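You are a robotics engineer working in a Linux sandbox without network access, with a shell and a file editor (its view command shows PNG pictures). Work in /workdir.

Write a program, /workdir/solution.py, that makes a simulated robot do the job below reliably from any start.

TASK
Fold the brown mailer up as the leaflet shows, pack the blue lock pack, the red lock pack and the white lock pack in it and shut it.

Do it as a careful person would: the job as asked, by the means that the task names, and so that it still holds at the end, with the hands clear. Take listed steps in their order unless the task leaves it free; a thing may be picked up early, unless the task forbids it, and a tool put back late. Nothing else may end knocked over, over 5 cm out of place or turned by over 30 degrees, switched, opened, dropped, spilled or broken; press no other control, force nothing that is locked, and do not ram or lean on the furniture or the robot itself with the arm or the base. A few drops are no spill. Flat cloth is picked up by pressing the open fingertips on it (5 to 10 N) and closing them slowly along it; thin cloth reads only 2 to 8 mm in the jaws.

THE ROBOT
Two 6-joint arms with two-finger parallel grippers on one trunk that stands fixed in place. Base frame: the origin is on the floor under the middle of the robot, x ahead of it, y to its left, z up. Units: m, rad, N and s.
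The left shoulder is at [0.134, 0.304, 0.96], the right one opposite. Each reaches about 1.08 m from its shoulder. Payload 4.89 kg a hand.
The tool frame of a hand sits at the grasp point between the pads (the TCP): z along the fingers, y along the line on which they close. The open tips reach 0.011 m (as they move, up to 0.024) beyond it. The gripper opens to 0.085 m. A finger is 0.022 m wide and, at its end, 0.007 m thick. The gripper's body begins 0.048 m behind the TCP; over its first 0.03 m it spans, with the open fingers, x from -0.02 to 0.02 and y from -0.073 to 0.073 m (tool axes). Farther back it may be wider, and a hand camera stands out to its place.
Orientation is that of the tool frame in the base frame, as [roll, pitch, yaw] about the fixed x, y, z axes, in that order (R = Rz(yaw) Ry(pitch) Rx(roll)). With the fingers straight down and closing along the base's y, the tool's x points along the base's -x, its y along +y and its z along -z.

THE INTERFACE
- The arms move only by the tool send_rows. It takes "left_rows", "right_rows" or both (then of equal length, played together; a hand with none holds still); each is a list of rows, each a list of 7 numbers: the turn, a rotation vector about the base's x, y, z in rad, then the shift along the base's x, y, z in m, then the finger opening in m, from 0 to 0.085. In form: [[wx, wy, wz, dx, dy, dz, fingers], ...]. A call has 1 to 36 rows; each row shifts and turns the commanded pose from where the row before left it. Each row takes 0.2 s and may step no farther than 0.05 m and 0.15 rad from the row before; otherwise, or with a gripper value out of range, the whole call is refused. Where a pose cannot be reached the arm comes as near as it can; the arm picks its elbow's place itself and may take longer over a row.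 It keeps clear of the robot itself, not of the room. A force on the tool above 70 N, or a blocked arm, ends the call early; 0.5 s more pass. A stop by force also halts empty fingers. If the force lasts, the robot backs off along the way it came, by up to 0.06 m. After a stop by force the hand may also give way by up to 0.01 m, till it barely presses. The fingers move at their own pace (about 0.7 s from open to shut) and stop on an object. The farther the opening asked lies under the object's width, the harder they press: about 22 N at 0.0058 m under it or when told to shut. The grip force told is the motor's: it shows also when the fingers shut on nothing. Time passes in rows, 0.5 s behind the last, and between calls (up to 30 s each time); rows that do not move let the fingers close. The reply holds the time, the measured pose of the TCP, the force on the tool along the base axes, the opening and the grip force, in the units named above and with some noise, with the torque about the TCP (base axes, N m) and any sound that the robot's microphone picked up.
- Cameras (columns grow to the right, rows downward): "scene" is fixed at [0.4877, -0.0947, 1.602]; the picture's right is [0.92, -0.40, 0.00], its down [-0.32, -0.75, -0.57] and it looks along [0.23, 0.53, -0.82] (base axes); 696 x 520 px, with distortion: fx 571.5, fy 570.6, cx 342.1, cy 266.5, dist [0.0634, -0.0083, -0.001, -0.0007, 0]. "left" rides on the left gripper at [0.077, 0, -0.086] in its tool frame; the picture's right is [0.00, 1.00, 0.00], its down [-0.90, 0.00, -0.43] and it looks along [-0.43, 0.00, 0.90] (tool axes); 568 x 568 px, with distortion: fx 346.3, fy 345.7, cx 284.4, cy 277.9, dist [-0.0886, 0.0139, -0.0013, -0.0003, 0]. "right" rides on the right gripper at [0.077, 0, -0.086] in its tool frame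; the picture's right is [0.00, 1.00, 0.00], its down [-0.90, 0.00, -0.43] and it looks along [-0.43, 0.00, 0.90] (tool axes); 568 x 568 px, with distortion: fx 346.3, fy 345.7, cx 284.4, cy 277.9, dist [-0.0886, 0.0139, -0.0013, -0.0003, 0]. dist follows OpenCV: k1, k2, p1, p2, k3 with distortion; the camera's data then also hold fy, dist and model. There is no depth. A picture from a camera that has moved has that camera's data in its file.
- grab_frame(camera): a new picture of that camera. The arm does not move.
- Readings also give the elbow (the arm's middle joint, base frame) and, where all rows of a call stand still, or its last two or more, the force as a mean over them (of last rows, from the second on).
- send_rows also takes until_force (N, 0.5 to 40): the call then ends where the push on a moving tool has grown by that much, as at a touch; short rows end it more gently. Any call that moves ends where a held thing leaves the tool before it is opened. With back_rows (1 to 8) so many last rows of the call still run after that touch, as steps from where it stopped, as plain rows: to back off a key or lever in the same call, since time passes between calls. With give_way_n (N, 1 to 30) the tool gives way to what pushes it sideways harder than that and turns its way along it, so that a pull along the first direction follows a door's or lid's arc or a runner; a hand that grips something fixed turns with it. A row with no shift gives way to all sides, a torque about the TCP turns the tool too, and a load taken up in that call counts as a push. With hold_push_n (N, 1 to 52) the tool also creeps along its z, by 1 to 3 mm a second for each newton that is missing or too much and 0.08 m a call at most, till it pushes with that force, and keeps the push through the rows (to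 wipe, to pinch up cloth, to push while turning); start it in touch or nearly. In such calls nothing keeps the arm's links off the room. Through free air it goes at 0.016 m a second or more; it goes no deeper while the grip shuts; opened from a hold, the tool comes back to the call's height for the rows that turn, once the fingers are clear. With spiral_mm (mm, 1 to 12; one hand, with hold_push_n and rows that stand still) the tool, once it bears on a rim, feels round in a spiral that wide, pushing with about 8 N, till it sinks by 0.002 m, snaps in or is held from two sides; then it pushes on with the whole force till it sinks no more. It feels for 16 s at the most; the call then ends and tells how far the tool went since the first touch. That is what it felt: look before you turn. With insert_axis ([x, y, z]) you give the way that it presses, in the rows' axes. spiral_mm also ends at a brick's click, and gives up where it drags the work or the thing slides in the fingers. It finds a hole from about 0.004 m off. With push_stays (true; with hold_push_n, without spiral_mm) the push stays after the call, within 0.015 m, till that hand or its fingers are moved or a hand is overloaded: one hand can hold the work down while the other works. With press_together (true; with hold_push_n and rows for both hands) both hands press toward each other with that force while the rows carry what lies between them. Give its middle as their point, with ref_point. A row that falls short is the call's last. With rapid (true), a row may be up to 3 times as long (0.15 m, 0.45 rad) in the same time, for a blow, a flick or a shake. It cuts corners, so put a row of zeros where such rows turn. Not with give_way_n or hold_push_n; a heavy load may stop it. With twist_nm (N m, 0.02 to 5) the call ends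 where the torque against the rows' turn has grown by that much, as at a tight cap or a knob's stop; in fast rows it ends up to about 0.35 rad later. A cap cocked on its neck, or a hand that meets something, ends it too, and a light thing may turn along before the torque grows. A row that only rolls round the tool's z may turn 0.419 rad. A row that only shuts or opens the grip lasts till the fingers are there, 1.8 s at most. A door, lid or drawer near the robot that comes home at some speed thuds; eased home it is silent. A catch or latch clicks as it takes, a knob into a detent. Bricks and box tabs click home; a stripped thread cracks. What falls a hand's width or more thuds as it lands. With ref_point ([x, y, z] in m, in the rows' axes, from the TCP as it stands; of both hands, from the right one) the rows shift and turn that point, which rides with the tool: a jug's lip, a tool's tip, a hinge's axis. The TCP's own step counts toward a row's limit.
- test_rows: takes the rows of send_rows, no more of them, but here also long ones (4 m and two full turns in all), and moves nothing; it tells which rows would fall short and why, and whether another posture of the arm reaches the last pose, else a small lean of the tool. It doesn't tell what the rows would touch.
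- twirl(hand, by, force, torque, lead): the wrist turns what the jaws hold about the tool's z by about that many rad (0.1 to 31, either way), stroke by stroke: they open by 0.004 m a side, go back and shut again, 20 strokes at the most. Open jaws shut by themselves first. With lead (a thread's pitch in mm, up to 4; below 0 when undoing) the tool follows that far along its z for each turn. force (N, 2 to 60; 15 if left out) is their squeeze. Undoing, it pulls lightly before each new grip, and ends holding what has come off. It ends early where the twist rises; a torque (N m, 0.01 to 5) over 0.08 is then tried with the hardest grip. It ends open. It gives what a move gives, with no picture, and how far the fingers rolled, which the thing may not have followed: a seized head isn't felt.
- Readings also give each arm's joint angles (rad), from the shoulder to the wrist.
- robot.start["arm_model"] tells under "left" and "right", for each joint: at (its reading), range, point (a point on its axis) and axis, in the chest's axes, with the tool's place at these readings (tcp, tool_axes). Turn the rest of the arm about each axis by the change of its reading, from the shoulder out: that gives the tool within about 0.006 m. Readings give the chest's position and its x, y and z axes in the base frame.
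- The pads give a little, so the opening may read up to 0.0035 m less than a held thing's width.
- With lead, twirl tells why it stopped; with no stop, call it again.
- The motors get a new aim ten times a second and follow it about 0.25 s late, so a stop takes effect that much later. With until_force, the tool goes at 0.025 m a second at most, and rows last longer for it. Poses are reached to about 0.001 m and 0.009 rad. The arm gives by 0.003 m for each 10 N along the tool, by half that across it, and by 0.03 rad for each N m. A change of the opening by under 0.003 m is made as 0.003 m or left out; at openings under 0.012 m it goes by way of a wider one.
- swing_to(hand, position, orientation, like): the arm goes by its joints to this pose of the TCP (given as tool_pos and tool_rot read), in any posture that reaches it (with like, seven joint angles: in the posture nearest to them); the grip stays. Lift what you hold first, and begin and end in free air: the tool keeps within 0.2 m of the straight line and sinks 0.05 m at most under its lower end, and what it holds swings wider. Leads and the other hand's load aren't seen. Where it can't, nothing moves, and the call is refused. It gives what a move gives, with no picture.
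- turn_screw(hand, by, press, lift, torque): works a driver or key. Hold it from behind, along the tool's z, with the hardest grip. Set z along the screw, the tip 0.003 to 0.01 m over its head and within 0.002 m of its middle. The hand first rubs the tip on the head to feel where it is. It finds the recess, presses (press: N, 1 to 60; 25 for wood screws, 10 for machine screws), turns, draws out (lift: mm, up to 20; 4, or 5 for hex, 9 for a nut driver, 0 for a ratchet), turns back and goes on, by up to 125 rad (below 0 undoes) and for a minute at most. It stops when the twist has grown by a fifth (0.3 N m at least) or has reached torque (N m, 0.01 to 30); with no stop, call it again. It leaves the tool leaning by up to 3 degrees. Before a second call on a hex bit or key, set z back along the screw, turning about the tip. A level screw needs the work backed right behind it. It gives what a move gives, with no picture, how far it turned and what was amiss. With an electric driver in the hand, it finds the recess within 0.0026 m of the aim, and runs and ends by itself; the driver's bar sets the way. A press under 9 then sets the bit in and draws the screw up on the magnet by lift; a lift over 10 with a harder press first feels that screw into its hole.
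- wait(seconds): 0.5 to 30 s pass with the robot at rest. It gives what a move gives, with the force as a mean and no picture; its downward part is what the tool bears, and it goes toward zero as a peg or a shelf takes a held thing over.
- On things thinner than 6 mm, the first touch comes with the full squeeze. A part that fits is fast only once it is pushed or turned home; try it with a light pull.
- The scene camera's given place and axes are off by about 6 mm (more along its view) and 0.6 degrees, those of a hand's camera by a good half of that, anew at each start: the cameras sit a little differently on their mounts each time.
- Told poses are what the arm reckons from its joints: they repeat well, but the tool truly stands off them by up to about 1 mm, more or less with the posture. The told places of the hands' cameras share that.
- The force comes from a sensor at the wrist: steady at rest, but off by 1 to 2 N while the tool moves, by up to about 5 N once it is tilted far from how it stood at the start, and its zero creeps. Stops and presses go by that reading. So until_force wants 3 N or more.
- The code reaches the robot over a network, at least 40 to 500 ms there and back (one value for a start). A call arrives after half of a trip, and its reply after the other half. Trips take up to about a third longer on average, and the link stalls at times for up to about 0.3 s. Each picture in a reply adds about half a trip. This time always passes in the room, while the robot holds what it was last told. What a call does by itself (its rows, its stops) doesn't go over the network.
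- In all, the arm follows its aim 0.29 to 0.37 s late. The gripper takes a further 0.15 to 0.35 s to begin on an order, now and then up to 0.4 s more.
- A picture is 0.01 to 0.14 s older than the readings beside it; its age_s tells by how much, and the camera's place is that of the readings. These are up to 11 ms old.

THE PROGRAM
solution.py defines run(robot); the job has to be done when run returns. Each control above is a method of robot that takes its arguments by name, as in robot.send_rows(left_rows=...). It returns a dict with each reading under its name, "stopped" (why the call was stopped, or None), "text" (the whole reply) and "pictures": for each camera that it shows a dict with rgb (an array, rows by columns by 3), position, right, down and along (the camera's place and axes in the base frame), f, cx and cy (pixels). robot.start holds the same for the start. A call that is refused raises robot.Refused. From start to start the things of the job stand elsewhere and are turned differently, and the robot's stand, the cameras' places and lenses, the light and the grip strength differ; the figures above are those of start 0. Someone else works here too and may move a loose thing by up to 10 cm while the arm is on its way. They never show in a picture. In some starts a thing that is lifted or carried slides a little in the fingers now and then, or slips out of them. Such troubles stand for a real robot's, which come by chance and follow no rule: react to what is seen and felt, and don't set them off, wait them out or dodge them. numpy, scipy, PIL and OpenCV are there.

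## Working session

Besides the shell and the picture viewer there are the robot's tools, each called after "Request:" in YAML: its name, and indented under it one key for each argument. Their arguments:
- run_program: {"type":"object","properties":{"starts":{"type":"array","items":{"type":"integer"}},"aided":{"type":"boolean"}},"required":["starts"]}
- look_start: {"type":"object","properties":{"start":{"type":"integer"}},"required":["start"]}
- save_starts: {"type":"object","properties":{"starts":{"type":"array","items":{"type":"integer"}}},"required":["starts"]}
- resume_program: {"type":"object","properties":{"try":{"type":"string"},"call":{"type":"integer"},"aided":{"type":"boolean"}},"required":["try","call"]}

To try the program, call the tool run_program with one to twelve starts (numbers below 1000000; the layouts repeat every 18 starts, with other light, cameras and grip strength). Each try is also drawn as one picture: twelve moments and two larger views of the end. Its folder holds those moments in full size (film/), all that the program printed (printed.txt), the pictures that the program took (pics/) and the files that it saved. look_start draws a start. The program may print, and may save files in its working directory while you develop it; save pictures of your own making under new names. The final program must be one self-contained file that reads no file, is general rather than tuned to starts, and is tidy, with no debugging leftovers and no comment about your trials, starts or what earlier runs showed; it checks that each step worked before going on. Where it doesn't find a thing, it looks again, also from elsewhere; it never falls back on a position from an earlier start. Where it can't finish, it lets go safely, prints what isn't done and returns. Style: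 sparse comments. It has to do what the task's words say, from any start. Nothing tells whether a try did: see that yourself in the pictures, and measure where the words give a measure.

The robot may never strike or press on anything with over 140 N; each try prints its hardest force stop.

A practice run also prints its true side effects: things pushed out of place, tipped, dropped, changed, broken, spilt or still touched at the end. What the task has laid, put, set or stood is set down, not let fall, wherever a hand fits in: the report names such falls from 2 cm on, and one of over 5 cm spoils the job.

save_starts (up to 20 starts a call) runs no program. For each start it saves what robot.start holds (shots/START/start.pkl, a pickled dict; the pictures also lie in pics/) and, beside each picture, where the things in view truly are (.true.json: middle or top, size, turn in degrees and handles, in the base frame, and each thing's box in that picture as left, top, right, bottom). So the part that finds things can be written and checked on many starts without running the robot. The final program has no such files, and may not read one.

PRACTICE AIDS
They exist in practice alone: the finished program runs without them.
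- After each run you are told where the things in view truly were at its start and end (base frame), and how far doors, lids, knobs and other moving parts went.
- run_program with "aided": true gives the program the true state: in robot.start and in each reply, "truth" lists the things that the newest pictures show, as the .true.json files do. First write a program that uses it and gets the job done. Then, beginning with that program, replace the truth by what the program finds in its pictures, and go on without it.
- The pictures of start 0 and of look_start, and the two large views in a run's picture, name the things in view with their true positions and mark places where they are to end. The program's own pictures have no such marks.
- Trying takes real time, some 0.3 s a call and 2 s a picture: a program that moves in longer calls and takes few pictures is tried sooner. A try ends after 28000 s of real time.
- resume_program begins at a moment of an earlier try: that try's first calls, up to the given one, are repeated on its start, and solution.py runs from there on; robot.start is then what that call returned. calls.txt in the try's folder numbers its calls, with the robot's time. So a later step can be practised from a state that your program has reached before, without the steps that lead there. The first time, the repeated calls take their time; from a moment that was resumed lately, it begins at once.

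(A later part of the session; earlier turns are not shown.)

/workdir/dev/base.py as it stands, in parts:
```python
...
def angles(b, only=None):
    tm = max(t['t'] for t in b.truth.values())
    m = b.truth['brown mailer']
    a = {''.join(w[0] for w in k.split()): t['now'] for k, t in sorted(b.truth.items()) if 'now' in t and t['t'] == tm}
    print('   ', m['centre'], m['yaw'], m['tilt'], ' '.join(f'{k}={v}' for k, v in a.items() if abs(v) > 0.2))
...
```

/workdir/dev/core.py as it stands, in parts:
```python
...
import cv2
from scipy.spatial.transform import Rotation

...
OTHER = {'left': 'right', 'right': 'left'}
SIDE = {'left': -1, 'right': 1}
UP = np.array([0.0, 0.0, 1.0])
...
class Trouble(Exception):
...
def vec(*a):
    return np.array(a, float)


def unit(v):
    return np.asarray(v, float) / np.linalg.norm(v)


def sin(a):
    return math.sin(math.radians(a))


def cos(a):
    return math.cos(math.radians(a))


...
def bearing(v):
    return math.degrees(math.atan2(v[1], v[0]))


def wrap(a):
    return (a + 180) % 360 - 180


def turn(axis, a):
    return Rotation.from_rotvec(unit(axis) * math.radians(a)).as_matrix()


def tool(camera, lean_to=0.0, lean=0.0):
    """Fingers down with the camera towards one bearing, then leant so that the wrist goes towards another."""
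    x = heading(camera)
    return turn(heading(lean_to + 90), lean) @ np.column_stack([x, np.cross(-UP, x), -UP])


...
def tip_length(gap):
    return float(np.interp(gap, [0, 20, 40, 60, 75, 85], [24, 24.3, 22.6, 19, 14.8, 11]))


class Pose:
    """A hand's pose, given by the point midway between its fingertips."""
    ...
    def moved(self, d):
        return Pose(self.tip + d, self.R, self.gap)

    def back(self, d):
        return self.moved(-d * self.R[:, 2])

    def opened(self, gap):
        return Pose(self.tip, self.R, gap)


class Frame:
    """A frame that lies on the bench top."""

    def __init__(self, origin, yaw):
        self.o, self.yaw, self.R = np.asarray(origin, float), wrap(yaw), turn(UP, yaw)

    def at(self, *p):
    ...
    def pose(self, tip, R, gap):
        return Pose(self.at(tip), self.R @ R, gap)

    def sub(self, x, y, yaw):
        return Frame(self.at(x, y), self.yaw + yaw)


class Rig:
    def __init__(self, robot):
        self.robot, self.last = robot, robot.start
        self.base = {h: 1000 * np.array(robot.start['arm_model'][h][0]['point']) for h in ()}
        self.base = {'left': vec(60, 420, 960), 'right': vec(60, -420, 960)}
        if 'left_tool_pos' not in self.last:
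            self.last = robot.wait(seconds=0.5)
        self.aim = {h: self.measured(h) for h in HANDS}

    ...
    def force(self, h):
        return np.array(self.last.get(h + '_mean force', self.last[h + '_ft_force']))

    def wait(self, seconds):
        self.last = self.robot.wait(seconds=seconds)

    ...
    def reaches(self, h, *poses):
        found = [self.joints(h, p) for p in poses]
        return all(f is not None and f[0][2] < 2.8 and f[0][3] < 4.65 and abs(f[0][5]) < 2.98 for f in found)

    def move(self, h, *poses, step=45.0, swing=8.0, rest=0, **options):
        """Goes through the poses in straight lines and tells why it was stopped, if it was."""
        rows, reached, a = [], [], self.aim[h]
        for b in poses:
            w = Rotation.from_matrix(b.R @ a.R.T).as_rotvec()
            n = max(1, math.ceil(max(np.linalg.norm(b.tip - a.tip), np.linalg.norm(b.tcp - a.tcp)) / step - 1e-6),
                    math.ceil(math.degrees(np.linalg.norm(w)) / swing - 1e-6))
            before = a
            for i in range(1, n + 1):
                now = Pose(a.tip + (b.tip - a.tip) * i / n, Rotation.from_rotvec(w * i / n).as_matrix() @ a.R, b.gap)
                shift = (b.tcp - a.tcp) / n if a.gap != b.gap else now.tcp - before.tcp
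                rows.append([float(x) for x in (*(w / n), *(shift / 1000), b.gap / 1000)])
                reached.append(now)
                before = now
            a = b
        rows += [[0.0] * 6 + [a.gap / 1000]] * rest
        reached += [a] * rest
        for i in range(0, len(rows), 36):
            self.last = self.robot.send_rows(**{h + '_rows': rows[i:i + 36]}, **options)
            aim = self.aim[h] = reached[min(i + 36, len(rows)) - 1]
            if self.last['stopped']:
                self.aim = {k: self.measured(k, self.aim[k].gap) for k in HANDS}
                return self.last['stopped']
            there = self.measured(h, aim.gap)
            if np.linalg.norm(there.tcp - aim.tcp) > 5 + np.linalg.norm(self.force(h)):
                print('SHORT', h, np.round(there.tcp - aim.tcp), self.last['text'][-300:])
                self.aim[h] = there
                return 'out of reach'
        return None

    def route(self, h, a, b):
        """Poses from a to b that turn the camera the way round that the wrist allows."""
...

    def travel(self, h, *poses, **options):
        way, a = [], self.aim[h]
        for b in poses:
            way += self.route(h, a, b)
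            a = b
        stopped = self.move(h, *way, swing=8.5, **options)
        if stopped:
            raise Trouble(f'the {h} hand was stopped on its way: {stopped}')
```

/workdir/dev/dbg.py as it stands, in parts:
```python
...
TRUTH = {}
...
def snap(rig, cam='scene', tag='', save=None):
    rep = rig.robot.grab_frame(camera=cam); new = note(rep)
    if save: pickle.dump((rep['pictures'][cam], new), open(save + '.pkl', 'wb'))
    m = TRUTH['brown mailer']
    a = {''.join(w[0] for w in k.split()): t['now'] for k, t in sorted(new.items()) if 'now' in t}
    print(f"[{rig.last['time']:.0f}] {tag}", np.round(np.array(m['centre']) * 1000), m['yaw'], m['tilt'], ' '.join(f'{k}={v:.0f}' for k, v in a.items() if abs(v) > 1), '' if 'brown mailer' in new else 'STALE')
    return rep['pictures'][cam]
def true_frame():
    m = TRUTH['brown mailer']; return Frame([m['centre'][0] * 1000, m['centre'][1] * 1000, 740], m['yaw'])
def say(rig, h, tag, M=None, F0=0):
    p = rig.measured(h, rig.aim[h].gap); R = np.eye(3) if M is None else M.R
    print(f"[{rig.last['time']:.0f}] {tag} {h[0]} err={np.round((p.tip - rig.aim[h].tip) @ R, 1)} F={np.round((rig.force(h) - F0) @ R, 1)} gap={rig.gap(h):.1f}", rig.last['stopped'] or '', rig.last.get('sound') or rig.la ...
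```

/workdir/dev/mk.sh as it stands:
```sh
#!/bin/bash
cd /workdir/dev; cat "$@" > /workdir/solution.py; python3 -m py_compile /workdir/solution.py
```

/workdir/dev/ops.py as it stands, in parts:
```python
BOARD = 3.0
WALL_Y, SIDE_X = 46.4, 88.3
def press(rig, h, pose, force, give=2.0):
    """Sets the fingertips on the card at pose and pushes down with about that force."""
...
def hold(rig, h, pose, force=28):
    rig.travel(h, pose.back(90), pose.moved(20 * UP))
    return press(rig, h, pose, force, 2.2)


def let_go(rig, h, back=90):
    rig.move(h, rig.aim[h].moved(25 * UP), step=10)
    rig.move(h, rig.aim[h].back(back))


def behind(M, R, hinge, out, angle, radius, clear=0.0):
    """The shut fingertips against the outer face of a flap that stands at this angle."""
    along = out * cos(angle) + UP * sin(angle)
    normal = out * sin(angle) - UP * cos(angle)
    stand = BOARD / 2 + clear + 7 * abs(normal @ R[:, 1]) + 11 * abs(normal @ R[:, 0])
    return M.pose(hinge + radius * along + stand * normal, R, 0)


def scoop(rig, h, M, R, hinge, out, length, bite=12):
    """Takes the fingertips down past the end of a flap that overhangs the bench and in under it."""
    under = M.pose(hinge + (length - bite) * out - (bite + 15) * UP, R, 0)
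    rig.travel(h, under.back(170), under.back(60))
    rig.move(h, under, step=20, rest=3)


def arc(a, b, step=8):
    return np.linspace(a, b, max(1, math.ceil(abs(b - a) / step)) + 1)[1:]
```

```bash
cd /workdir; cat > dev/t2.py <<'EOF'

def run(robot):
    rig = Rig(robot); snap(rig, 'left')
    near, far = 'left', 'right'; s = SIDE[near]; robot_az = 90 - 90 * s
    M = true_frame()
    hold(rig, near, M.pose(vec(-s * 25, 10, BOARD), tool(90, 90, 25), 70)); snap(rig, near, 'held'); M = true_frame()
    R = tool(robot_az, -90, 45); hinge, out = vec(s * 59, -WALL_Y, 1.5), vec(0, -1, 0)
    scoop(rig, far, M, R, hinge, out, 46); F0 = rig.force(far); say(rig, far, 'under', M, F0)
    a0 = 10
    for a in (40, 90, 130, 157):
        rig.move(far, *[behind(M, R, hinge, out, x, 34) for x in arc(a0, a)], step=10, rest=3); a0 = a
        say(rig, far, a, M, F0); snap(rig, near)
    rig.wait(6); snap(rig, near)
    rig.move(far, *[behind(M, R, hinge, out, x, 36) for x in arc(a0, 75, 15)], step=10)
    rig.move(far, rig.aim[far].back(100)); snap(rig, near, 'front done')
    let_go(rig, near, 130); snap(rig, near); M = true_frame()
    hold(rig, far, M.pose(vec(-s * 25, -10, BOARD), tool(-90, -90, 25), 70)); snap(rig, near, 'held'); M = true_frame()
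    R = tool(robot_az, 90, 45); hinge, out = vec(s * 59, WALL_Y, 1.5), vec(0, 1, 0)
    scoop(rig, near, M, R, hinge, out, 176.6, 16); F0 = rig.force(near); say(rig, near, 'under', M, F0)
    a0 = 0
    for a, r, x1 in ((30, 155, 59), (60, 120, 50), (95, 100, 20), (100, 34, -10), (130, 34, -10), (160, 34, -10)):
        r0, x0 = (160, 59) if a0 == 0 else last
        n = 6
        way = [behind(M, R, vec(s * (x0 + (x1 - x0) * t), WALL_Y, 1.5), out, a0 + (a - a0) * t, r0 + (r - r0) * t) for t in np.arange(1, n + 1) / n]
        rig.move(near, *way, step=15, rest=3); a0 = a; last = r, x1
        say(rig, near, a, M, F0); snap(rig, 'scene'); snap(rig, near)
    rig.wait(6); snap(rig, near)
    rig.move(near, *[behind(M, R, vec(s * x1, WALL_Y, 1.5), out, x, 30) for x in arc(a0, 70, 15)], step=10)
    rig.move(near, rig.aim[near].moved(M.R @ vec(0, 110, 20))); rig.move(near, rig.aim[near].back(80)); snap(rig, near, 'back done')
    let_go(rig, far, 130); snap(rig, far); snap(rig)
EOF
dev/mk.sh core.py dbg.py ops.py t2.py; tail -3 runs/016_start0/calls.txt
```

```text
18 39.0 s send_rows
19 40.2 s send_rows
20 40.3 s grab_frame
```

Request:
resume_program:
  try: "016_start0"
  call: 20
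  aided: true

```text
start 0: the program ran to its end; ended at 129 s after 58 calls; force stops 0; side effects: none; picture: runs/017_start0/film.png
truly, at the start (base frame, m): brown mailer middle [0.656, 0.376, 0.741], turned -103.0 degrees; blue lock pack middle [0.774, 0.618, 0.751], turned -153.0 degrees; brown mailer inside top [0.66, 0.376, 0.743], turned -103.0 degrees; red lock pack middle [0.704, 0.088, 0.751], turned 175.0 degrees; white lock pack middle [0.865, 0.224, 0.751], turned -52.0 degrees; brown mailer left front ear middle [0.612, 0.493, 0.741], turned to -0.0 degrees (shut 90.0, open 0.0); brown mailer left wall top middle [0.686, 0.512, 0.741], turned to -0.0 degrees (shut 90.0, open 0.0); brown mailer left inner wall middle [0.692, 0.537, 0.741], turned to 0.0 degrees (shut 90.0, open 0.0); brown mailer left outer wall middle [0.68, 0.486, 0.741], turned to -0.0 degrees (shut 90.0, open 0.0); brown mailer front wall middle [0.588, 0.392, 0.741], turned to 0.0 degrees (shut 90.0, open 0.0); brown mailer left back ear middle [0.745, 0.464, 0.741], turned to 0.0 degrees (shut 90.0, open 0.0); brown mailer right front ear middle [0.566, 0.289, 0.741], turned to -0.0 degrees (shut 90.0, open 0.0); brown mailer back wall middle [0.724, 0.361, 0.741], turned to -0.0 degrees (shut 90.0, open 0.0); black rotor middle [0.667, -0.035, 0.749], turned -78.0 degrees; brown mailer right inner wall middle [0.62, 0.215, 0.741], turned to 0.0 degrees (shut 90.0, open 0.0); brown mailer right outer wall middle [0.632, 0.267, 0.741], turned to -0.0 degrees (shut 90.0, open 0.0)
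truly, at the end (base frame, m): brown mailer middle [0.61, 0.28, 0.741], turned -2.0 degrees; blue lock pack middle [0.774, 0.618, 0.751], turned -153.0 degrees; brown mailer inside top [0.61, 0.284, 0.743], turned -2.0 degrees; red lock pack middle [0.704, 0.088, 0.751], turned 175.0 degrees; white lock pack middle [0.865, 0.224, 0.751], turned -52.0 degrees; brown mailer front wall middle [0.608, 0.23, 0.764], turned to 81.5 degrees (shut 90.0, open 0.0); brown mailer tuck flap middle [0.614, 0.389, 0.883], turned to -0.4 degrees (shut 90.0, open 0.0); brown mailer right front ear middle [0.713, 0.226, 0.763], turned to -1.0 degrees (shut 90.0, open 0.0); brown mailer lid middle [0.613, 0.357, 0.827], turned to -20.5 degrees (shut 90.0, open 0.0); brown mailer back wall middle [0.612, 0.33, 0.765], turned to 80.4 degrees (shut 90.0, open 0.0); brown mailer right lid wing middle [0.706, 0.354, 0.827], turned to 0.0 degrees (shut 90.0, open 0.0); brown mailer left front ear middle [0.504, 0.233, 0.763], turned to -1.0 degrees (shut 90.0, open 0.0); brown mailer right outer wall middle [0.722, 0.276, 0.742], turned to 0.0 degrees (shut 90.0, open 0.0); brown mailer right back ear middle [0.716, 0.327, 0.763], turned to -0.8 degrees (shut 90.0, open 0.0); brown mailer left lid wing middle [0.519, 0.36, 0.827], turned to 0.0 degrees (shut 90.0, open 0.0); brown mailer right wall top middle [0.749, 0.275, 0.742], turned to 0.1 degrees (shut 90.0, open 0.0)
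truly, parts that move: brown mailer left front ear turns from 90 (shut) to 0 (open) degrees: -0 at the start, -8.8 to -0 on the way, -1 at the end; brown mailer left wall top turns from 90 (shut) to 0 (open) degrees: -0 at the start, -0 to -0 on the way, 0 at the end; brown mailer left inner wall turns from 90 (shut) to 0 (open) degrees: 0 at the start, 0 to 0 on the way, -0 at the end; brown mailer left outer wall turns from 90 (shut) to 0 (open) degrees: -0 at the start, -0.1 to -0 on the way, -0.1 at the end; brown mailer front wall turns from 90 (shut) to 0 (open) degrees: 0 at the start, 0 to 138.7 on the way, 81.5 at the end; brown mailer left back ear turns from 90 (shut) to 0 (open) degrees: 0 at the start, -13.6 to 0 on the way, -0.8 at the end; brown mailer right front ear turns from 90 (shut) to 0 (open) degrees: -0 at the start, -8.8 to -0 on the way, -1 at the end; brown mailer back wall turns from 90 (shut) to 0 (open) degrees: -0 at the start, -0 to 141 on the way, 80.4 at the end
[40]  [607. 279. 742.] -1.0 0  
press left 9.5 31.4
[49] held [607. 279. 741.] -1.0 0  
[55] under r err=[-0.2 -1.1  0.2] F=[0. 0. 0.] gap=0.0  
[57] 40 r err=[-0.4 -0.3 -0.5] F=[ 0.1  1.4 -5.2] gap=0.0  
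[57]  [608. 282. 741.] -2.0 0 fw=45 
[60] 90 r err=[-0.1 -0.8  0.9] F=[-0.4 -0.2 -1.7] gap=0.0  
[60]  [608. 282. 741.] -2.0 0 fw=81 
[63] 130 r err=[ 0.4 -0.4  3.6] F=[-0.7  0.1  3.6] gap=0.0  
[63]  [608. 282. 741.] -2.0 0 fw=120 
[65] 157 r err=[ 0.3 -0.8  6.5] F=[-0.2 -2.   9. ] gap=0.0  
[65]  [608. 282. 741.] -2.0 0 fw=138 lfe=-8 rfe=-8 
[72]  [608. 282. 741.] -2.0 0 fw=139 lfe=-9 rfe=-9 
[77] front done [608. 282. 741.] -2.0 0 fw=82 
[80]  [608. 281. 742.] -2.0 0 fw=82 
press right 13.0 25.7
[90] held [608. 282. 741.] -2.0 0 fw=82 
[97] under l err=[-0.7 -0.2  0.4] F=[0. 0. 0.] gap=0.0  
[100] 30 l err=[-0.1  0.2  0.1] F=[ 0.8 -0.3 -2.1] gap=0.0  
[100]  [610. 279. 741.] -2.0 0 bw=23 fw=82 l=13 tf=3 
[100]  [610. 279. 741.] -2.0 0 bw=23 fw=82 l=13 tf=3 
[103] 60 l err=[-0.4  1.9  3.1] F=[-2.3  5.   5.6] gap=0.0  
[103]  [610. 279. 741.] -2.0 0 bw=45 fw=82 l=23 
[103]  [610. 279. 741.] -2.0 0 bw=45 fw=82 l=23 
[106] 95 l err=[-0.6  0.4  0.7] F=[ 0.3  1.1 -0. ] gap=0.0  
[106]  [610. 279. 741.] -2.0 0 bw=83 fw=82 l=18 
[106]  [610. 279. 741.] -2.0 0 bw=83 fw=82 l=18 
[109] 100 l err=[-0.3  0.8  0.7] F=[0.2 2.8 1.6] gap=0.0  
[109]  [610. 279. 741.] -2.0 0 bw=92 fw=82 l=8 
[109]  [610. 279. 741.] -2.0 0 bw=92 fw=82 l=8 
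[112] 130 l err=[0.2 2.6 2.5] F=[-0.4  7.2  6.4] gap=0.0  
[112]  [610. 279. 741.] -2.0 0 bw=120 fw=82 l=-11 
[112]  [610. 279. 741.] -2.0 0 bw=120 fw=82 l=-11 
[114] 160 l err=[0.2 2.9 6.8] F=[-2.9  8.  19.9] gap=0.0  
[114]  [610. 279. 741.] -2.0 0 bw=139 fw=82 lbe=-10 l=-40 rbe=-10 
[114]  [610. 279. 741.] -2.0 0 bw=140 fw=82 lbe=-10 l=-41 rbe=-10 
[121]  [610. 279. 741.] -2.0 0 bw=141 fw=82 lbe=-14 l=-43 rbe=-14 
[126] back done [610. 279. 741.] -2.0 0 bw=80 fw=82 l=-20 
[129]  [610. 280. 741.] -2.0 0 bw=80 fw=82 l=-20 
[129]  [610. 280. 741.] -2.0 0 bw=80 fw=82 l=-20
```

```bash
cd /workdir
cat > dev/model.py <<'EOF'


BOARD = 3.0
WALL_Y, SIDE_X, EAR_X, WING_X, LID_Y, TUCK_Y = 46.4, 88.3, 85.0, 77.0, 93.4, 182.9


def blank_panels():
    """The flat blank: for each panel its parent, a point of its crease, the way it leaves the crease, its outline."""
    def both_halves(half):
        return half + [(-x, y) for x, y in half[::-1]]

    corner = [(52.5 + 20 * cos(a), 203 + 20 * sin(a)) for a in (0, 30, 60, 90)]
    panels = {
        'base': (None, (0, 0), (0, 0), both_halves([(SIDE_X, -WALL_Y), (SIDE_X, WALL_Y)])),
        'front': ('base', (0, -WALL_Y), (0, -1), both_halves([(EAR_X, -WALL_Y), (EAR_X, -92.5), (10, -92.5), (7, -85.4), (1, -82.5)])),
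        'back': ('base', (0, WALL_Y), (0, 1), both_halves([(EAR_X, WALL_Y), (EAR_X, LID_Y)])),
        'lid': ('back', (0, LID_Y), (0, 1), both_halves([(WING_X, LID_Y), (WING_X, TUCK_Y)])),
        'tuck': ('lid', (0, TUCK_Y), (0, 1), both_halves([(72.5, TUCK_Y)] + corner)),
    }
    ear = [(EAR_X, 48.5), (123.5, 48.5), (126.5, 51.5), (126.5, 76), (103, 91), (EAR_X, 91)]
    for s in (-1, 1):
        for name, parent, x, outline in (
                ('front ear', 'front', EAR_X, [(a, -b) for a, b in ear]),
                ('back ear', 'back', EAR_X, ear),
                ('wing', 'lid', WING_X, [(WING_X, 96), (94, 110), (109, 123), (114.5, 135), (114.5, 163), (WING_X, 176)]),
                ('outer', 'base', SIDE_X, [(SIDE_X, -48), (135.4, -48), (135.4, 48), (SIDE_X, 48)]),
                ('top', ('outer', s), 135.4, [(135.4, -44), (142, -44), (142, 44), (135.4, 44)]),
                ('inner', ('top', s), 142, [(142, -44), (186, -41), (186, 41), (142, 44)])):
            panels[name, s] = (parent, (s * x, 0), (s, 0), [(s * a, b) for a, b in outline])
    return panels


PANELS = blank_panels()


def folded(angles):
    """For each panel the turn and shift that take it from the flat blank to where these crease angles put it."""
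    placed = {}
    for name, (parent, crease, out, _) in PANELS.items():
        if parent is None:
            placed[name] = np.eye(3), np.zeros(3)
            continue
        R, t = placed[parent]
        S, c = turn((out[1], -out[0], 0), angles.get(name, 0.0)), vec(*crease, BOARD / 2)
        placed[name] = R @ S, t + R @ (c - S @ c)
    return placed
EOF
cat > dev/chk.py <<'EOF'
import sys
for f in ('core','model'): exec(open(f'/workdir/dev/{f}.py').read())
from scipy.spatial import cKDTree
def boxpts(x, y, z, d=2.5):
    g=[np.linspace(a,b,max(2,int(abs(b-a)/d)+1)) for a,b in (x,y,z)]
    P=np.stack(np.meshgrid(*g,indexing='ij'),-1); m=np.ones(P.shape[:3],bool); m[1:-1,1:-1,1:-1]=False
    return P[m]
def strip(a,b,w,hx):
    a,b=vec(*a),vec(*b); L=np.linalg.norm(b-a); u=(b-a)/L; n=vec(-u[1],u[0])
    P=boxpts((-hx,hx),(-w,w),(0,L)); yz=a+P[:,2:3]*u+P[:,1:2]*n
    return np.column_stack([P[:,0],yz])
_c={}
def grip(g):
    """parts in tool axes, origin at the tips' middle"""
    g=round(g)
    if g in _c: return _c[g]
    h=g/2; T=tip_length(g); parts={}
    el=(np.interp(g,[0,45,85],[55,61,63]), np.interp(g,[0,45,85],[-60,-72,-86])-T)
    for s in (1,-1):
        F=np.vstack([boxpts((-11,11),(h,h+7),(-20,0),1.5),boxpts((-11,11),(h,h+10),(-37,-20),1.5)])
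        L=np.vstack([strip((h+8,-38),(h+22,-48),7,14),strip((h+23,-48),el,7,15),strip((h+6,-44),(13,-85-T+24),5,19),strip(el,(30,-92-T),7,15)])
        parts['f%+d'%s]=F*vec(1,s,1); parts['l%+d'%s]=L*vec(1,s,1)
    parts['palm']=boxpts((-19,19),(-24,24),(-100-T,-48-T))
    a=np.linspace(0,6.28,60); z=np.arange(-280,-99,4)-T
    parts['body']=np.array([(r*np.cos(t),r*np.sin(t),zz) for t in a for zz in z for r in ((38,) if zz<z[-1] else (20,29,38))])
    parts['box']=boxpts((-56,-33),(-16,16),(-120-T,-84-T)); parts['cam']=boxpts((65,98),(-17,17),(-115-T,-84-T))
    _c[g]=parts; return parts
def panel_dist(P,name,placed):
    R,t=placed[name]; Q=(P-t)@R; poly=np.array(PANELS[name][3],float); a=poly; b=np.roll(poly,-1,0); e=b-a
    q=Q[:,None,:2]-a; u=np.clip((q*e).sum(2)/(e*e).sum(1),0,1); d=np.linalg.norm(q-u[...,None]*e,axis=2).min(1)
    y=Q[:,1:2]; c=((a[:,1]>y)!=(b[:,1]>y))&(Q[:,0:1]<a[:,0]+(y-a[:,1])*e[:,0]/np.where(e[:,1]==0,1e-9,e[:,1]))
    ins=c.sum(1)%2==1; d[ins]=0; dz=np.abs(Q[:,2]-1.5)-1.5
    return np.where(ins,dz,np.hypot(d,np.maximum(dz,0)))
def world(p): return {k:p.tip+v@p.R.T for k,v in grip(p.gap).items()}
def check(p,angles,tag='',lim=6,edge=None,other=None):
    W=world(p); pl=folded(angles); out=[]
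    for k,P in W.items():
        for n in PANELS:
            d=panel_dist(P,n,pl).min()
            if d<lim: out.append((d,f"{k}~{n if isinstance(n,str) else n[0]+'%+d'%n[1]}"))
        m=np.ones(len(P),bool) if edge is None else edge(P)
        if m.any() and P[m,2].min()<lim+6: out.append((P[m,2].min(),k+'~bench'))
    if other is not None:
        d=cKDTree(np.vstack(list(world(other).values()))).query(np.vstack(list(W.values()))[::3])[0].min(); out.append((d,'OTHER'))
    print(tag,np.round(p.tip),' '.join(f'{n}:{d:.0f}' for d,n in sorted(out)))
M0=Frame(vec(0,0,0),0)
EOF
cat > /tmp/c1.py <<'EOF'
exec(open('/workdir/dev/chk.py').read())
def behind(M,R,hinge,out,up,angle,radius):
    along=out*cos(angle)+up*sin(angle); normal=out*sin(angle)-up*cos(angle)
    return M.pose(hinge+radius*along+(1.5+7*abs(normal@R[:,1])+11*abs(normal@R[:,0]))*normal,R,0)
for wall in (82,90):
    A={'front':wall,'back':wall,'lid':-20}
    H=Pose(vec(-30,15,3),tool(210,210,25),30); check(H,A,'holder'); check(H,{**A,('back ear',-1):90,('front ear',-1):90},'holder')
    for w,name in ((1,'back ear'),(-1,'front ear')):
        for f in (0,45,90,120,150):
            az=np.interp(f,[60,150],[0,-45]) if w>0 else 0; R=tool(az,az,42 if w>0 else 25)
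            p=behind(M0,R,vec(85,w*(46.4+20/math.tan(math.radians(wall))),22),vec(1,0,0),vec(0,-w,0),f,29)
            A[name,1]=f; check(p,A,f'{name} {f}',other=H,lim=5)
        A[name,1]=90
EOF
python3 /tmp/c1.py
```

```text
holder [-30.  15.   3.] f-1~bench:-2 f+1~bench:-2 f-1~base:-1 f+1~base:-1 l+1~lid:1 l+1~back:2 l-1~front:4
holder [-30.  15.   3.] f-1~bench:-2 f+1~bench:-2 l+1~back ear-1:-1 f-1~base:-1 f+1~base:-1 l+1~lid:1 l+1~back:2 l-1~front:4
back ear 0 [114.  58.  22.] f+1~back ear+1:-1 f-1~back ear+1:5 OTHER:128
back ear 45 [114.  37.  22.] f+1~back ear+1:-1 f-1~back ear+1:4 OTHER:122
back ear 90 [96. 20. 22.] f+1~back ear+1:-0 f-1~back ear+1:2 OTHER:100
back ear 120 [79. 19. 22.] f+1~back ear+1:0 f-1~back ear+1:0 OTHER:83
back ear 150 [65. 25. 22.] f-1~back ear+1:1 f+1~back ear+1:3 OTHER:70
front ear 0 [114. -58.  22.] f-1~front ear+1:-1 f+1~front ear+1:4 OTHER:121
front ear 45 [115. -38.  22.] f-1~front ear+1:-0 f+1~front ear+1:5 OTHER:120
front ear 90 [ 96. -20.  22.] f-1~front ear+1:-0 f+1~front ear+1:-0 OTHER:100
front ear 120 [ 82. -17.  22.] f+1~front ear+1:0 f-1~front ear+1:4 OTHER:86
front ear 150 [ 66. -24.  22.] f+1~front ear+1:0 OTHER:71
holder [-30.  15.   3.] f-1~bench:-2 f+1~bench:-2 l+1~lid:-1 l+1~back:-1 f-1~base:-1 f+1~base:-1 l+1~wing-1:-1 l-1~front:-1 l+1~back ear-1:5 f+1~back:6
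holder [-30.  15.   3.] f-1~bench:-2 f+1~bench:-2 l+1~lid:-1 l+1~back:-1 f-1~base:-1 f+1~base:-1 l+1~back ear-1:-1 l+1~wing-1:-1 l-1~front:-1 f+1~back:6
back ear 0 [114.  55.  22.] f+1~back ear+1:-0 OTHER:127
back ear 45 [114.  35.  22.] f+1~back ear+1:-0 f-1~back ear+1:5 OTHER:121
back ear 90 [96. 17. 22.] f+1~back ear+1:-0 f-1~back ear+1:2 OTHER:100
back ear 120 [79. 16. 22.] f+1~back ear+1:-0 f-1~back ear+1:0 OTHER:83
back ear 150 [65. 22. 22.] f-1~back ear+1:0 f+1~back ear+1:2 OTHER:70
front ear 0 [114. -55.  22.] f-1~front ear+1:-0 OTHER:121
front ear 45 [115. -35.  22.] f-1~front ear+1:-0 f+1~front ear+1:5 OTHER:120
front ear 90 [ 96. -17.  22.] f-1~front ear+1:-0 f+1~front ear+1:-0 OTHER:99
front ear 120 [ 82. -14.  22.] f+1~front ear+1:0 f-1~front ear+1:3 OTHER:85
front ear 150 [ 66. -21.  22.] f+1~front ear+1:-0 OTHER:71
```

```bash
cd /workdir; python3 - <<'EOF'
s=open('dev/ops.py').read()
s=s.replace('''BOARD = 3.0
WALL_Y, SIDE_X = 46.4, 88.3


''','')
s=s.replace('''def behind(M, R, hinge, out, angle, radius, clear=0.0):''','''def behind(M, R, hinge, out, angle, radius, clear=0.0, up=UP):''')
s=s.replace('''    along = out * cos(angle) + UP * sin(angle)
    normal = out * sin(angle) - UP * cos(angle)''','''    along = out * cos(angle) + up * sin(angle)
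    normal = out * sin(angle) - up * cos(angle)''')
s+='''

def hold_base(rig, h, M):
    pose = M.pose(vec(SIDE[h] * 22, 12, BOARD), tool(-90, -90, 12), 36)
    rig.travel(h, pose.back(110), pose.back(20))
    return press(rig, h, pose, 26, 2.2)


def park(rig, h, B):
    rig.travel(h, B.pose(vec(SIDE[h] * 260, -110, 170), tool(-90 + 30 * SIDE[h], 90 - 90 * SIDE[h], 25), rig.aim[h].gap))


def carry(rig, h, M, goal, wall):
    change = wrap(goal.yaw - M.yaw)
    home = bearing(rig.base[h] - M.o)
    camera = min((0, 180), key=lambda c: abs(wrap(M.yaw + change / 2 + c - home)))
    R = tool(camera, -90, 90 - wall)
    tip = vec(0, -WALL_Y, 1.5) + 17 * vec(0, -cos(wall), sin(wall))
    grip = M.pose(tip, R, 30)
    rig.travel(h, grip.back(120), grip.back(45))
    rig.move(h, grip, step=20)
    rig.move(h, grip.opened(0), rest=4); say(rig, h, 'pinch')
    n = max(2, math.ceil(abs(change) / 5))
    way = [Frame(M.o + (goal.o - M.o) * t, M.yaw + change * t).pose(tip + 7 * UP, R, 0) for t in np.linspace(0, 1, n + 1)]
    rig.move(h, *way, goal.pose(tip, R, 0), step=15, rest=2)
    rig.move(h, goal.pose(tip, R, 30), rest=4)
    rig.move(h, rig.aim[h].back(120))


def fold_ear(rig, h, M, w, wall, top):
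    s = SIDE[h]
    hinge = vec(s * EAR_X, w * (WALL_Y + 20 * cos(wall) / sin(wall)), 22)

    def at(a, clear=0.0, radius=29):
        to = 90 - s * (90 - (np.interp(a, [60, 150], [0, -45]) if w > 0 else 0))
        return behind(M, tool(to, to, 42 if w > 0 else 25), hinge, vec(s, 0, 0), a, radius, clear, vec(0, -w, 0))

    rig.travel(h, at(0, 10).back(110), at(0, 10).back(45))
    rig.move(h, at(0, 10), step=25)
    rig.move(h, *[at(a) for a in arc(0, top, 12)], step=10, rest=3); say(rig, h, 'ear', M); snap(rig, OTHER[h])
    rig.wait(4)
    rig.move(h, *[at(a) for a in arc(top, 85, 20)], at(80, 6), step=12)
    rig.move(h, rig.aim[h].back(70)); snap(rig, OTHER[h], 'ear done')


def fork(M, s, lean, gap, x, z, y=-4):
    """The open hand astride a side wall, given by the inner edge of its outer fingertip."""
    return M.pose(vec(s * (x - gap / 2 * cos(lean)), y, z + gap / 2 * sin(lean)), tool(-90, 90 - 90 * s, lean), gap)


def roll_side(rig, h, M, B):
    s = SIDE[h]; o = OTHER[h]
    R, out = tool(-90, 90 - 90 * s, 45), vec(s, 0, 0)
    hinge = lambda y: vec(s * SIDE_X, y, 1.5)
    scoop(rig, h, M, R, hinge(-34), out, 97.7, 15); F0 = rig.force(h)
    for a0, a1 in ((-5, 45), (45, 88)):
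        rig.move(h, *[behind(M, R, hinge(np.interp(a, [45, 80], [-34, -4])), out, a, np.interp(a, [20, 60], [82, 76])) for a in arc(a0, a1)], step=12, rest=3)
        say(rig, h, a1, M, F0); snap(rig, o)
    rig.move(h, fork(M, s, 45, 40, 126, 44), step=7, rest=3); say(rig, h, 'open', M, F0); snap(rig, o)
    rig.move(h, fork(M, s, 45, 40, 105, 42), fork(M, s, 45, 40, 91, 33), step=6, rest=3); say(rig, h, 'bent', M, F0); snap(rig, o); snap(rig, h)
    let_go(rig, o, 90); park(rig, o, B); snap(rig)
    rig.move(h, *[fork(M, s, a, 40, 90.5, 33) for a in arc(45, 0, 5)], rest=3); say(rig, h, 'upright', M, F0); snap(rig, h)
    rig.move(h, fork(M, s, 0, 34, 90.5, 14), step=5, rest=3); say(rig, h, 'down', M, F0); snap(rig, h)
    for g in (24, 14, 7):
        rig.move(h, fork(M, s, 0, g, 90 if g > 9 else 88.5, 14), step=2, rest=4); say(rig, h, g, M, F0); print(rig.last['text'][-200:]); snap(rig, h)
    rig.move(h, M.pose(vec(s * 85, -4, 14), tool(-90), 30), rest=4); snap(rig, h, 'open')
    rig.move(h, rig.aim[h].back(120)); snap(rig, h, 'rolled')
'''
open('dev/ops.py','w').write(s)
EOF
cat > dev/t3.py <<'EOF'

def run(robot):
    rig = Rig(robot); snap(rig, 'left')
    near, far = 'left', 'right'; s = SIDE[near]
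    B = Frame(vec(572, 300, 740), -90)
    park(rig, far, B)
    carry(rig, near, true_frame(), B.sub(0, 12, 0), 82); snap(rig, near, 'carried')
    for h in (far, near):
        o = OTHER[h]; park(rig, h, B)
        hold_base(rig, o, true_frame()); snap(rig, o, 'held'); M = true_frame()
        for w in (1, -1): fold_ear(rig, h, M, w, 81, 165)
        if h == far: park(rig, h, B); let_go(rig, o); snap(rig, o)
    park(rig, near, B); snap(rig, near, 'ears')
    roll_side(rig, near, true_frame(), B)
EOF
dev/mk.sh core.py dbg.py model.py ops.py t3.py; tail -2 runs/017_start0/calls.txt
```

```text
77 129.2 s grab_frame
78 129.3 s grab_frame
```

Request:
resume_program:
  try: "017_start0"
  call: 78
  aided: true

```text
start 0: the program crashed; ended at 156 s after 11 calls; force stops 0; side effects: none; picture: runs/018_start0/film.png
truly, at the start (base frame, m): brown mailer middle [0.656, 0.376, 0.741], turned -103.0 degrees; blue lock pack middle [0.774, 0.618, 0.751], turned -153.0 degrees; brown mailer inside top [0.66, 0.376, 0.743], turned -103.0 degrees; red lock pack middle [0.704, 0.088, 0.751], turned 175.0 degrees; white lock pack middle [0.865, 0.224, 0.751], turned -52.0 degrees; brown mailer left front ear middle [0.612, 0.493, 0.741], turned to -0.0 degrees (shut 90.0, open 0.0); brown mailer left wall top middle [0.686, 0.512, 0.741], turned to -0.0 degrees (shut 90.0, open 0.0); brown mailer left inner wall middle [0.692, 0.537, 0.741], turned to 0.0 degrees (shut 90.0, open 0.0); brown mailer left outer wall middle [0.68, 0.486, 0.741], turned to -0.0 degrees (shut 90.0, open 0.0); brown mailer front wall middle [0.588, 0.392, 0.741], turned to 0.0 degrees (shut 90.0, open 0.0); brown mailer left back ear middle [0.745, 0.464, 0.741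], turned to 0.0 degrees (shut 90.0, open 0.0); brown mailer right front ear middle [0.566, 0.289, 0.741], turned to -0.0 degrees (shut 90.0, open 0.0); brown mailer back wall middle [0.724, 0.361, 0.741], turned to -0.0 degrees (shut 90.0, open 0.0); black rotor middle [0.667, -0.035, 0.749], turned -78.0 degrees; brown mailer right inner wall middle [0.62, 0.215, 0.741], turned to 0.0 degrees (shut 90.0, open 0.0); brown mailer right outer wall middle [0.632, 0.267, 0.741], turned to -0.0 degrees (shut 90.0, open 0.0)
truly, at the end (base frame, m): brown mailer middle [0.636, 0.07, 0.741], turned 19.0 degrees; blue lock pack middle [0.774, 0.618, 0.751], turned -153.0 degrees; red lock pack middle [0.728, -0.044, 0.751], turned -164.0 degrees; white lock pack middle [0.865, 0.224, 0.751], turned -52.0 degrees; brown mailer front wall middle [0.652, 0.023, 0.764], turned to 81.7 degrees (shut 90.0, open 0.0); black rotor middle [0.666, -0.036, 0.749], turned -78.0 degrees; brown mailer left front ear middle [0.553, -0.011, 0.763], turned to -1.0 degrees (shut 90.0, open 0.0); brown mailer back wall middle [0.618, 0.12, 0.764], turned to 73.9 degrees (shut 90.0, open 0.0); brown mailer left outer wall middle [0.53, 0.034, 0.741], turned to -0.2 degrees (shut 90.0, open 0.0); brown mailer right front ear middle [0.751, 0.057, 0.763], turned to -0.6 degrees (shut 90.0, open 0.0); brown mailer left lid wing middle [0.519, 0.122, 0.823], turned to -0.0 degrees (shut 90.0, open 0.0); brown mailer lid middle [0.608, 0.152, 0.822], turned to -21.2 degrees (shut 90.0, open 0.0); brown mailer left wall top middle [0.504, 0.025, 0.741], turned to 0.0 degrees (shut 90.0, open 0.0); brown mailer left back ear middle [0.52, 0.086, 0.763], turned to -0.8 degrees (shut 90.0, open 0.0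); brown mailer right outer wall middle [0.742, 0.106, 0.742], turned to 0.0 degrees (shut 90.0, open 0.0); brown mailer left inner wall middle [0.48, 0.017, 0.741], turned to -0.0 degrees (shut 90.0, open 0.0)
truly, parts that move: brown mailer left front ear turns from 90 (shut) to 0 (open) degrees: -0 at the start, -8.8 to -0 on the way, -1 at the end; brown mailer left wall top turns from 90 (shut) to 0 (open) degrees: -0 at the start, -0 to -0 on the way, 0 at the end; brown mailer left inner wall turns from 90 (shut) to 0 (open) degrees: 0 at the start, 0 to 0 on the way, -0 at the end; brown mailer left outer wall turns from 90 (shut) to 0 (open) degrees: -0 at the start, -0.2 to -0 on the way, -0.2 at the end; brown mailer front wall turns from 90 (shut) to 0 (open) degrees: 0 at the start, 0 to 138.7 on the way, 81.7 at the end; brown mailer left back ear turns from 90 (shut) to 0 (open) degrees: 0 at the start, -13.6 to 0 on the way, -0.8 at the end; brown mailer right front ear turns from 90 (shut) to 0 (open) degrees: -0 at the start, -8.8 to -0 on the way, -0.6 at the end; brown mailer back wall turns from 90 (shut) to 0 (open) degrees: -0 at the start, -0 to 141 on the way, 73.9 at the end
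[129]  [610. 280. 741.] -2.0 0 bw=80 fw=82 l=-20 
[139] pinch l err=[ 0.  -0.7  0.4] F=[0.1 0.  0.1] gap=0.0  
[148] carried [659.  11. 782.] 19.0 60 bw=77 fw=82 l=-22 
SHORT left [ 1. -5. 29.] ht_grasp_force: 0.1
right_joint angles: [0.463, 0.271, 0.0, 1.977, 2.454, 1.182, -0.016]
right_elbow: [0.1589, -0.363, 1.3691]
left joints allow a turn about the tool's z of: [5.411, -0.524]
chest position: [-0.0, 0.0001, 0.9599]
chest axes: [[1.0, 0.0, 0.0001], [0.0, 1.0, 0.0], [-0.0001, 0.0, 1.0]]
Traceback (most recent call last):
  File "solution.py", line 397, in run
    hold_base(rig, o, true_frame()); snap(rig, o, 'held'); M = true_frame()
    ~~~~~~~~~^^^^^^^^^^^^^^^^^^^^^^
  File "solution.py", line 325, in hold_base
    rig.travel(h, pose.back(110), pose.back(20))
    ~~~~~~~~~~^^^^^^^^^^^^^^^^^^^^^^^^^^^^^^^^^^
  File "solution.py", line 210, in travel
    raise Trouble(f'the {h} hand was stopped on its way: {stopped}')
<run_path>.Trouble: the left hand was stopped on its way: out of reach
```

View /workdir/runs/018_start0/film.png

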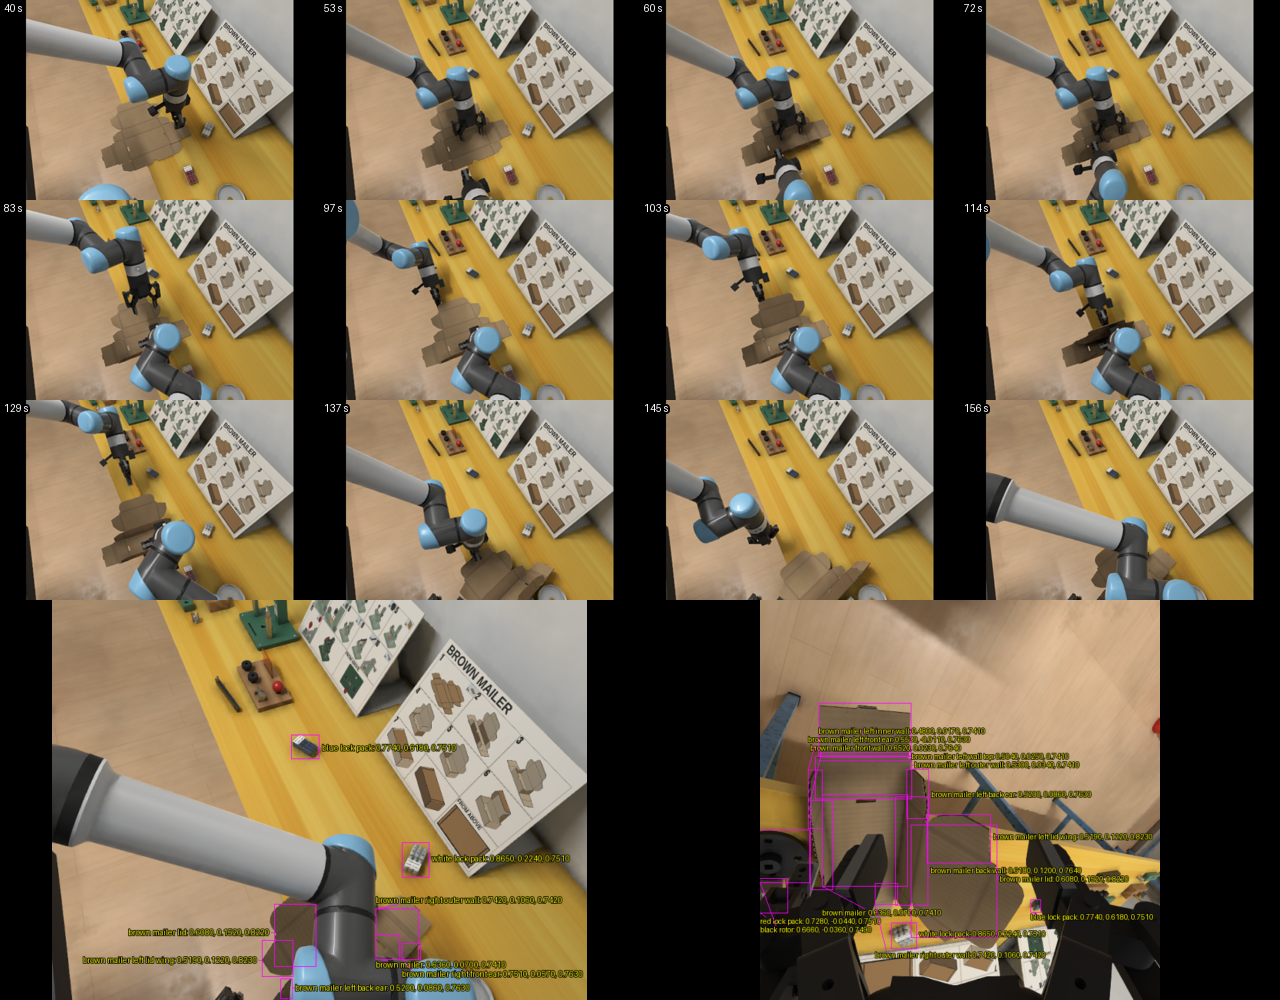

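```bash
cd /workdir; ls runs/018_start0/film runs/018_start0/pics | tr '\n' ' '; tail -12 runs/018_start0/calls.txt
```

```text
runs/018_start0/film: 00_40s.png 01_53s.png 02_60s.png 03_72s.png 04_83s.png 05_97s.png 06_103s.png 07_114s.png 08_129s.png 09_137s.png 10_145s.png 11_156s.png  runs/018_start0/pics: 101_scene.json 101_scene.png 102_left.json 102_left.png 112_left.json 112_left.png 78 129.3 s grab_frame
79 129.5 s grab_frame
80 132.0 s send_rows
81 134.8 s send_rows
82 137.2 s send_rows
83 139.4 s send_rows
84 144.6 s send_rows
85 146.8 s send_rows
86 148.2 s send_rows
87 148.3 s grab_frame
88 149.4 s send_rows
89 155.8 s send_rows
```

```bash
cd /workdir; python3 - <<'EOF'
s=open('dev/core.py').read()
i=s.index('    def travel(')
s=s[:i]+'''    def clearance(self, h, pose):
        centres, radii = pose.spheres()
        others, sizes = self.aim[OTHER[h]].spheres()
        points, sizes = np.vstack([others, self.keep_off]), np.concatenate([sizes, np.zeros(len(self.keep_off))])
        return (cdist(centres, points) - radii[:, None] - sizes).min()

    def travel(self, h, goal):
        """Goes through free air: straight if that is clear of the work and the other hand, else over or round."""
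        a = self.aim[h]
        need = min(18, self.clearance(h, a) - 2, self.clearance(h, goal) - 2)
        home = unit((self.base[h] - goal.tip) * vec(1, 1, 0))
        ways = []
        for height, back in ((0, 0), (120, 0), (170, 0), (0, 120), (225, 0), (170, 120), (225, 120), (280, 60), (225, 220)):
            via = [p.moved(UP * max(0, self.bench + height - p.tip[2]) + home * back) for p in (a, goal)]
            stops = [a] + (via if height or back else []) + [goal]
            way = [p for u, v in zip(stops, stops[1:]) for p in self.route(h, u, v)]
            room = min(self.clearance(h, p) for p in way) - need
            ways.append((min(0, room) - 1000 * (not self.reaches(h, *way)), way))
            if ways[-1][0] == 0:
                break
        score, way = max(ways, key=lambda w: w[0])
        if score < 0: print('travel score', h, score)
        stopped = self.move(h, *way, swing=8.5)
        if stopped:
            raise Trouble(f'the {h} hand was stopped on its way: {stopped}')
'''
s=s.replace('''        return Pose(self.tip, self.R, gap)

''','''        return Pose(self.tip, self.R, gap)

    def spheres(self):
        g = self.gap / 2
        s = np.array([(0, k * y, z, r) for k in (-1, 1) for y, z, r in ((g + 4, -9, 12), (g + 5, -28, 13), (g + 16, -50, 19), (50, -80, 22))]
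                     + [(0, 0, -90, 28), (0, 0, -145, 42), (0, 0, -195, 42), (0, 0, -255, 55), (-44, 0, -122, 25), (82, 0, -120, 27)])
        return self.tip + s[:, :3] @ self.R.T, s[:, 3]

''',1)
s=s.replace("from scipy.spatial.transform import Rotation","from scipy.spatial.distance import cdist\nfrom scipy.spatial.transform import Rotation")
s=s.replace("""        self.base = {h: 1000 * np.array(robot.start['arm_model'][h][0]['point']) for h in ()}
""","""        self.keep_off, self.bench = np.zeros((0, 3)), 740.0
""")
s=s.replace("self.last['text'][-300:])","self.last['text'][:200])")
open('dev/core.py','w').write(s)
s=open('dev/model.py').read()
s+='''

def panel_points(outline, spacing=12):
    poly = np.array(outline, np.float32)
    xs, ys = (np.linspace(a, b, 2 + int((b - a) / spacing)) for a, b in zip(poly.min(0), poly.max(0)))
    inside = [(x, y) for x in xs for y in ys if cv2.pointPolygonTest(poly, (float(x), float(y)), True) > -0.5]
    return np.array([(x, y, BOARD / 2) for x, y in inside + outline])


SURFACE = {name: panel_points(panel[3]) for name, panel in PANELS.items()}


def surface(M, angles):
    return M.at(np.vstack([SURFACE[name] @ R.T + t for name, (R, t) in folded(angles).items()]))
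'''
open('dev/model.py','w').write(s)
s=open('dev/ops.py').read()
s=s.replace("rig.travel(h, pose.back(90), pose.moved(20 * UP))","rig.travel(h, pose.back(60))")
s=s.replace("rig.travel(h, under.back(170), under.back(60))\n    rig.move(h, under, step=20, rest=3)","rig.travel(h, under.back(70))\n    rig.move(h, under, step=20, rest=3)")
s=s.replace("rig.travel(h, pose.back(110), pose.back(20))","rig.travel(h, pose.back(90))")
s=s.replace("rig.travel(h, grip.back(120), grip.back(45))","rig.travel(h, grip.back(60))")
s=s.replace("rig.travel(h, at(0, 10).back(110), at(0, 10).back(45))","rig.travel(h, at(0, 10).back(60))")
open('dev/ops.py','w').write(s)
s=open('dev/dbg.py').read()
s=s.replace("    return rep['pictures'][cam]\n","    rig.keep_off = surface(true_frame(), true_angles())\n    return rep['pictures'][cam]\n")
s+='''NAMES = {'front': 'front wall', 'back': 'back wall', 'lid': 'lid', 'tuck': 'tuck flap'}
for _s, _n in ((-1, 'left '), (1, 'right ')):
    NAMES.update({(k, _s): _n + v for k, v in {'front ear': 'front ear', 'back ear': 'back ear', 'wing': 'lid wing', 'outer': 'outer wall', 'top': 'wall top', 'inner': 'inner wall'}.items()})
def true_angles(): return {k: TRUTH[v]['now'] for k, v in NAMES.items() if v in TRUTH}
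'''
open('dev/dbg.py','w').write(s)
EOF
dev/mk.sh core.py model.py dbg.py ops.py t3.py
```

```text
(no output)
```

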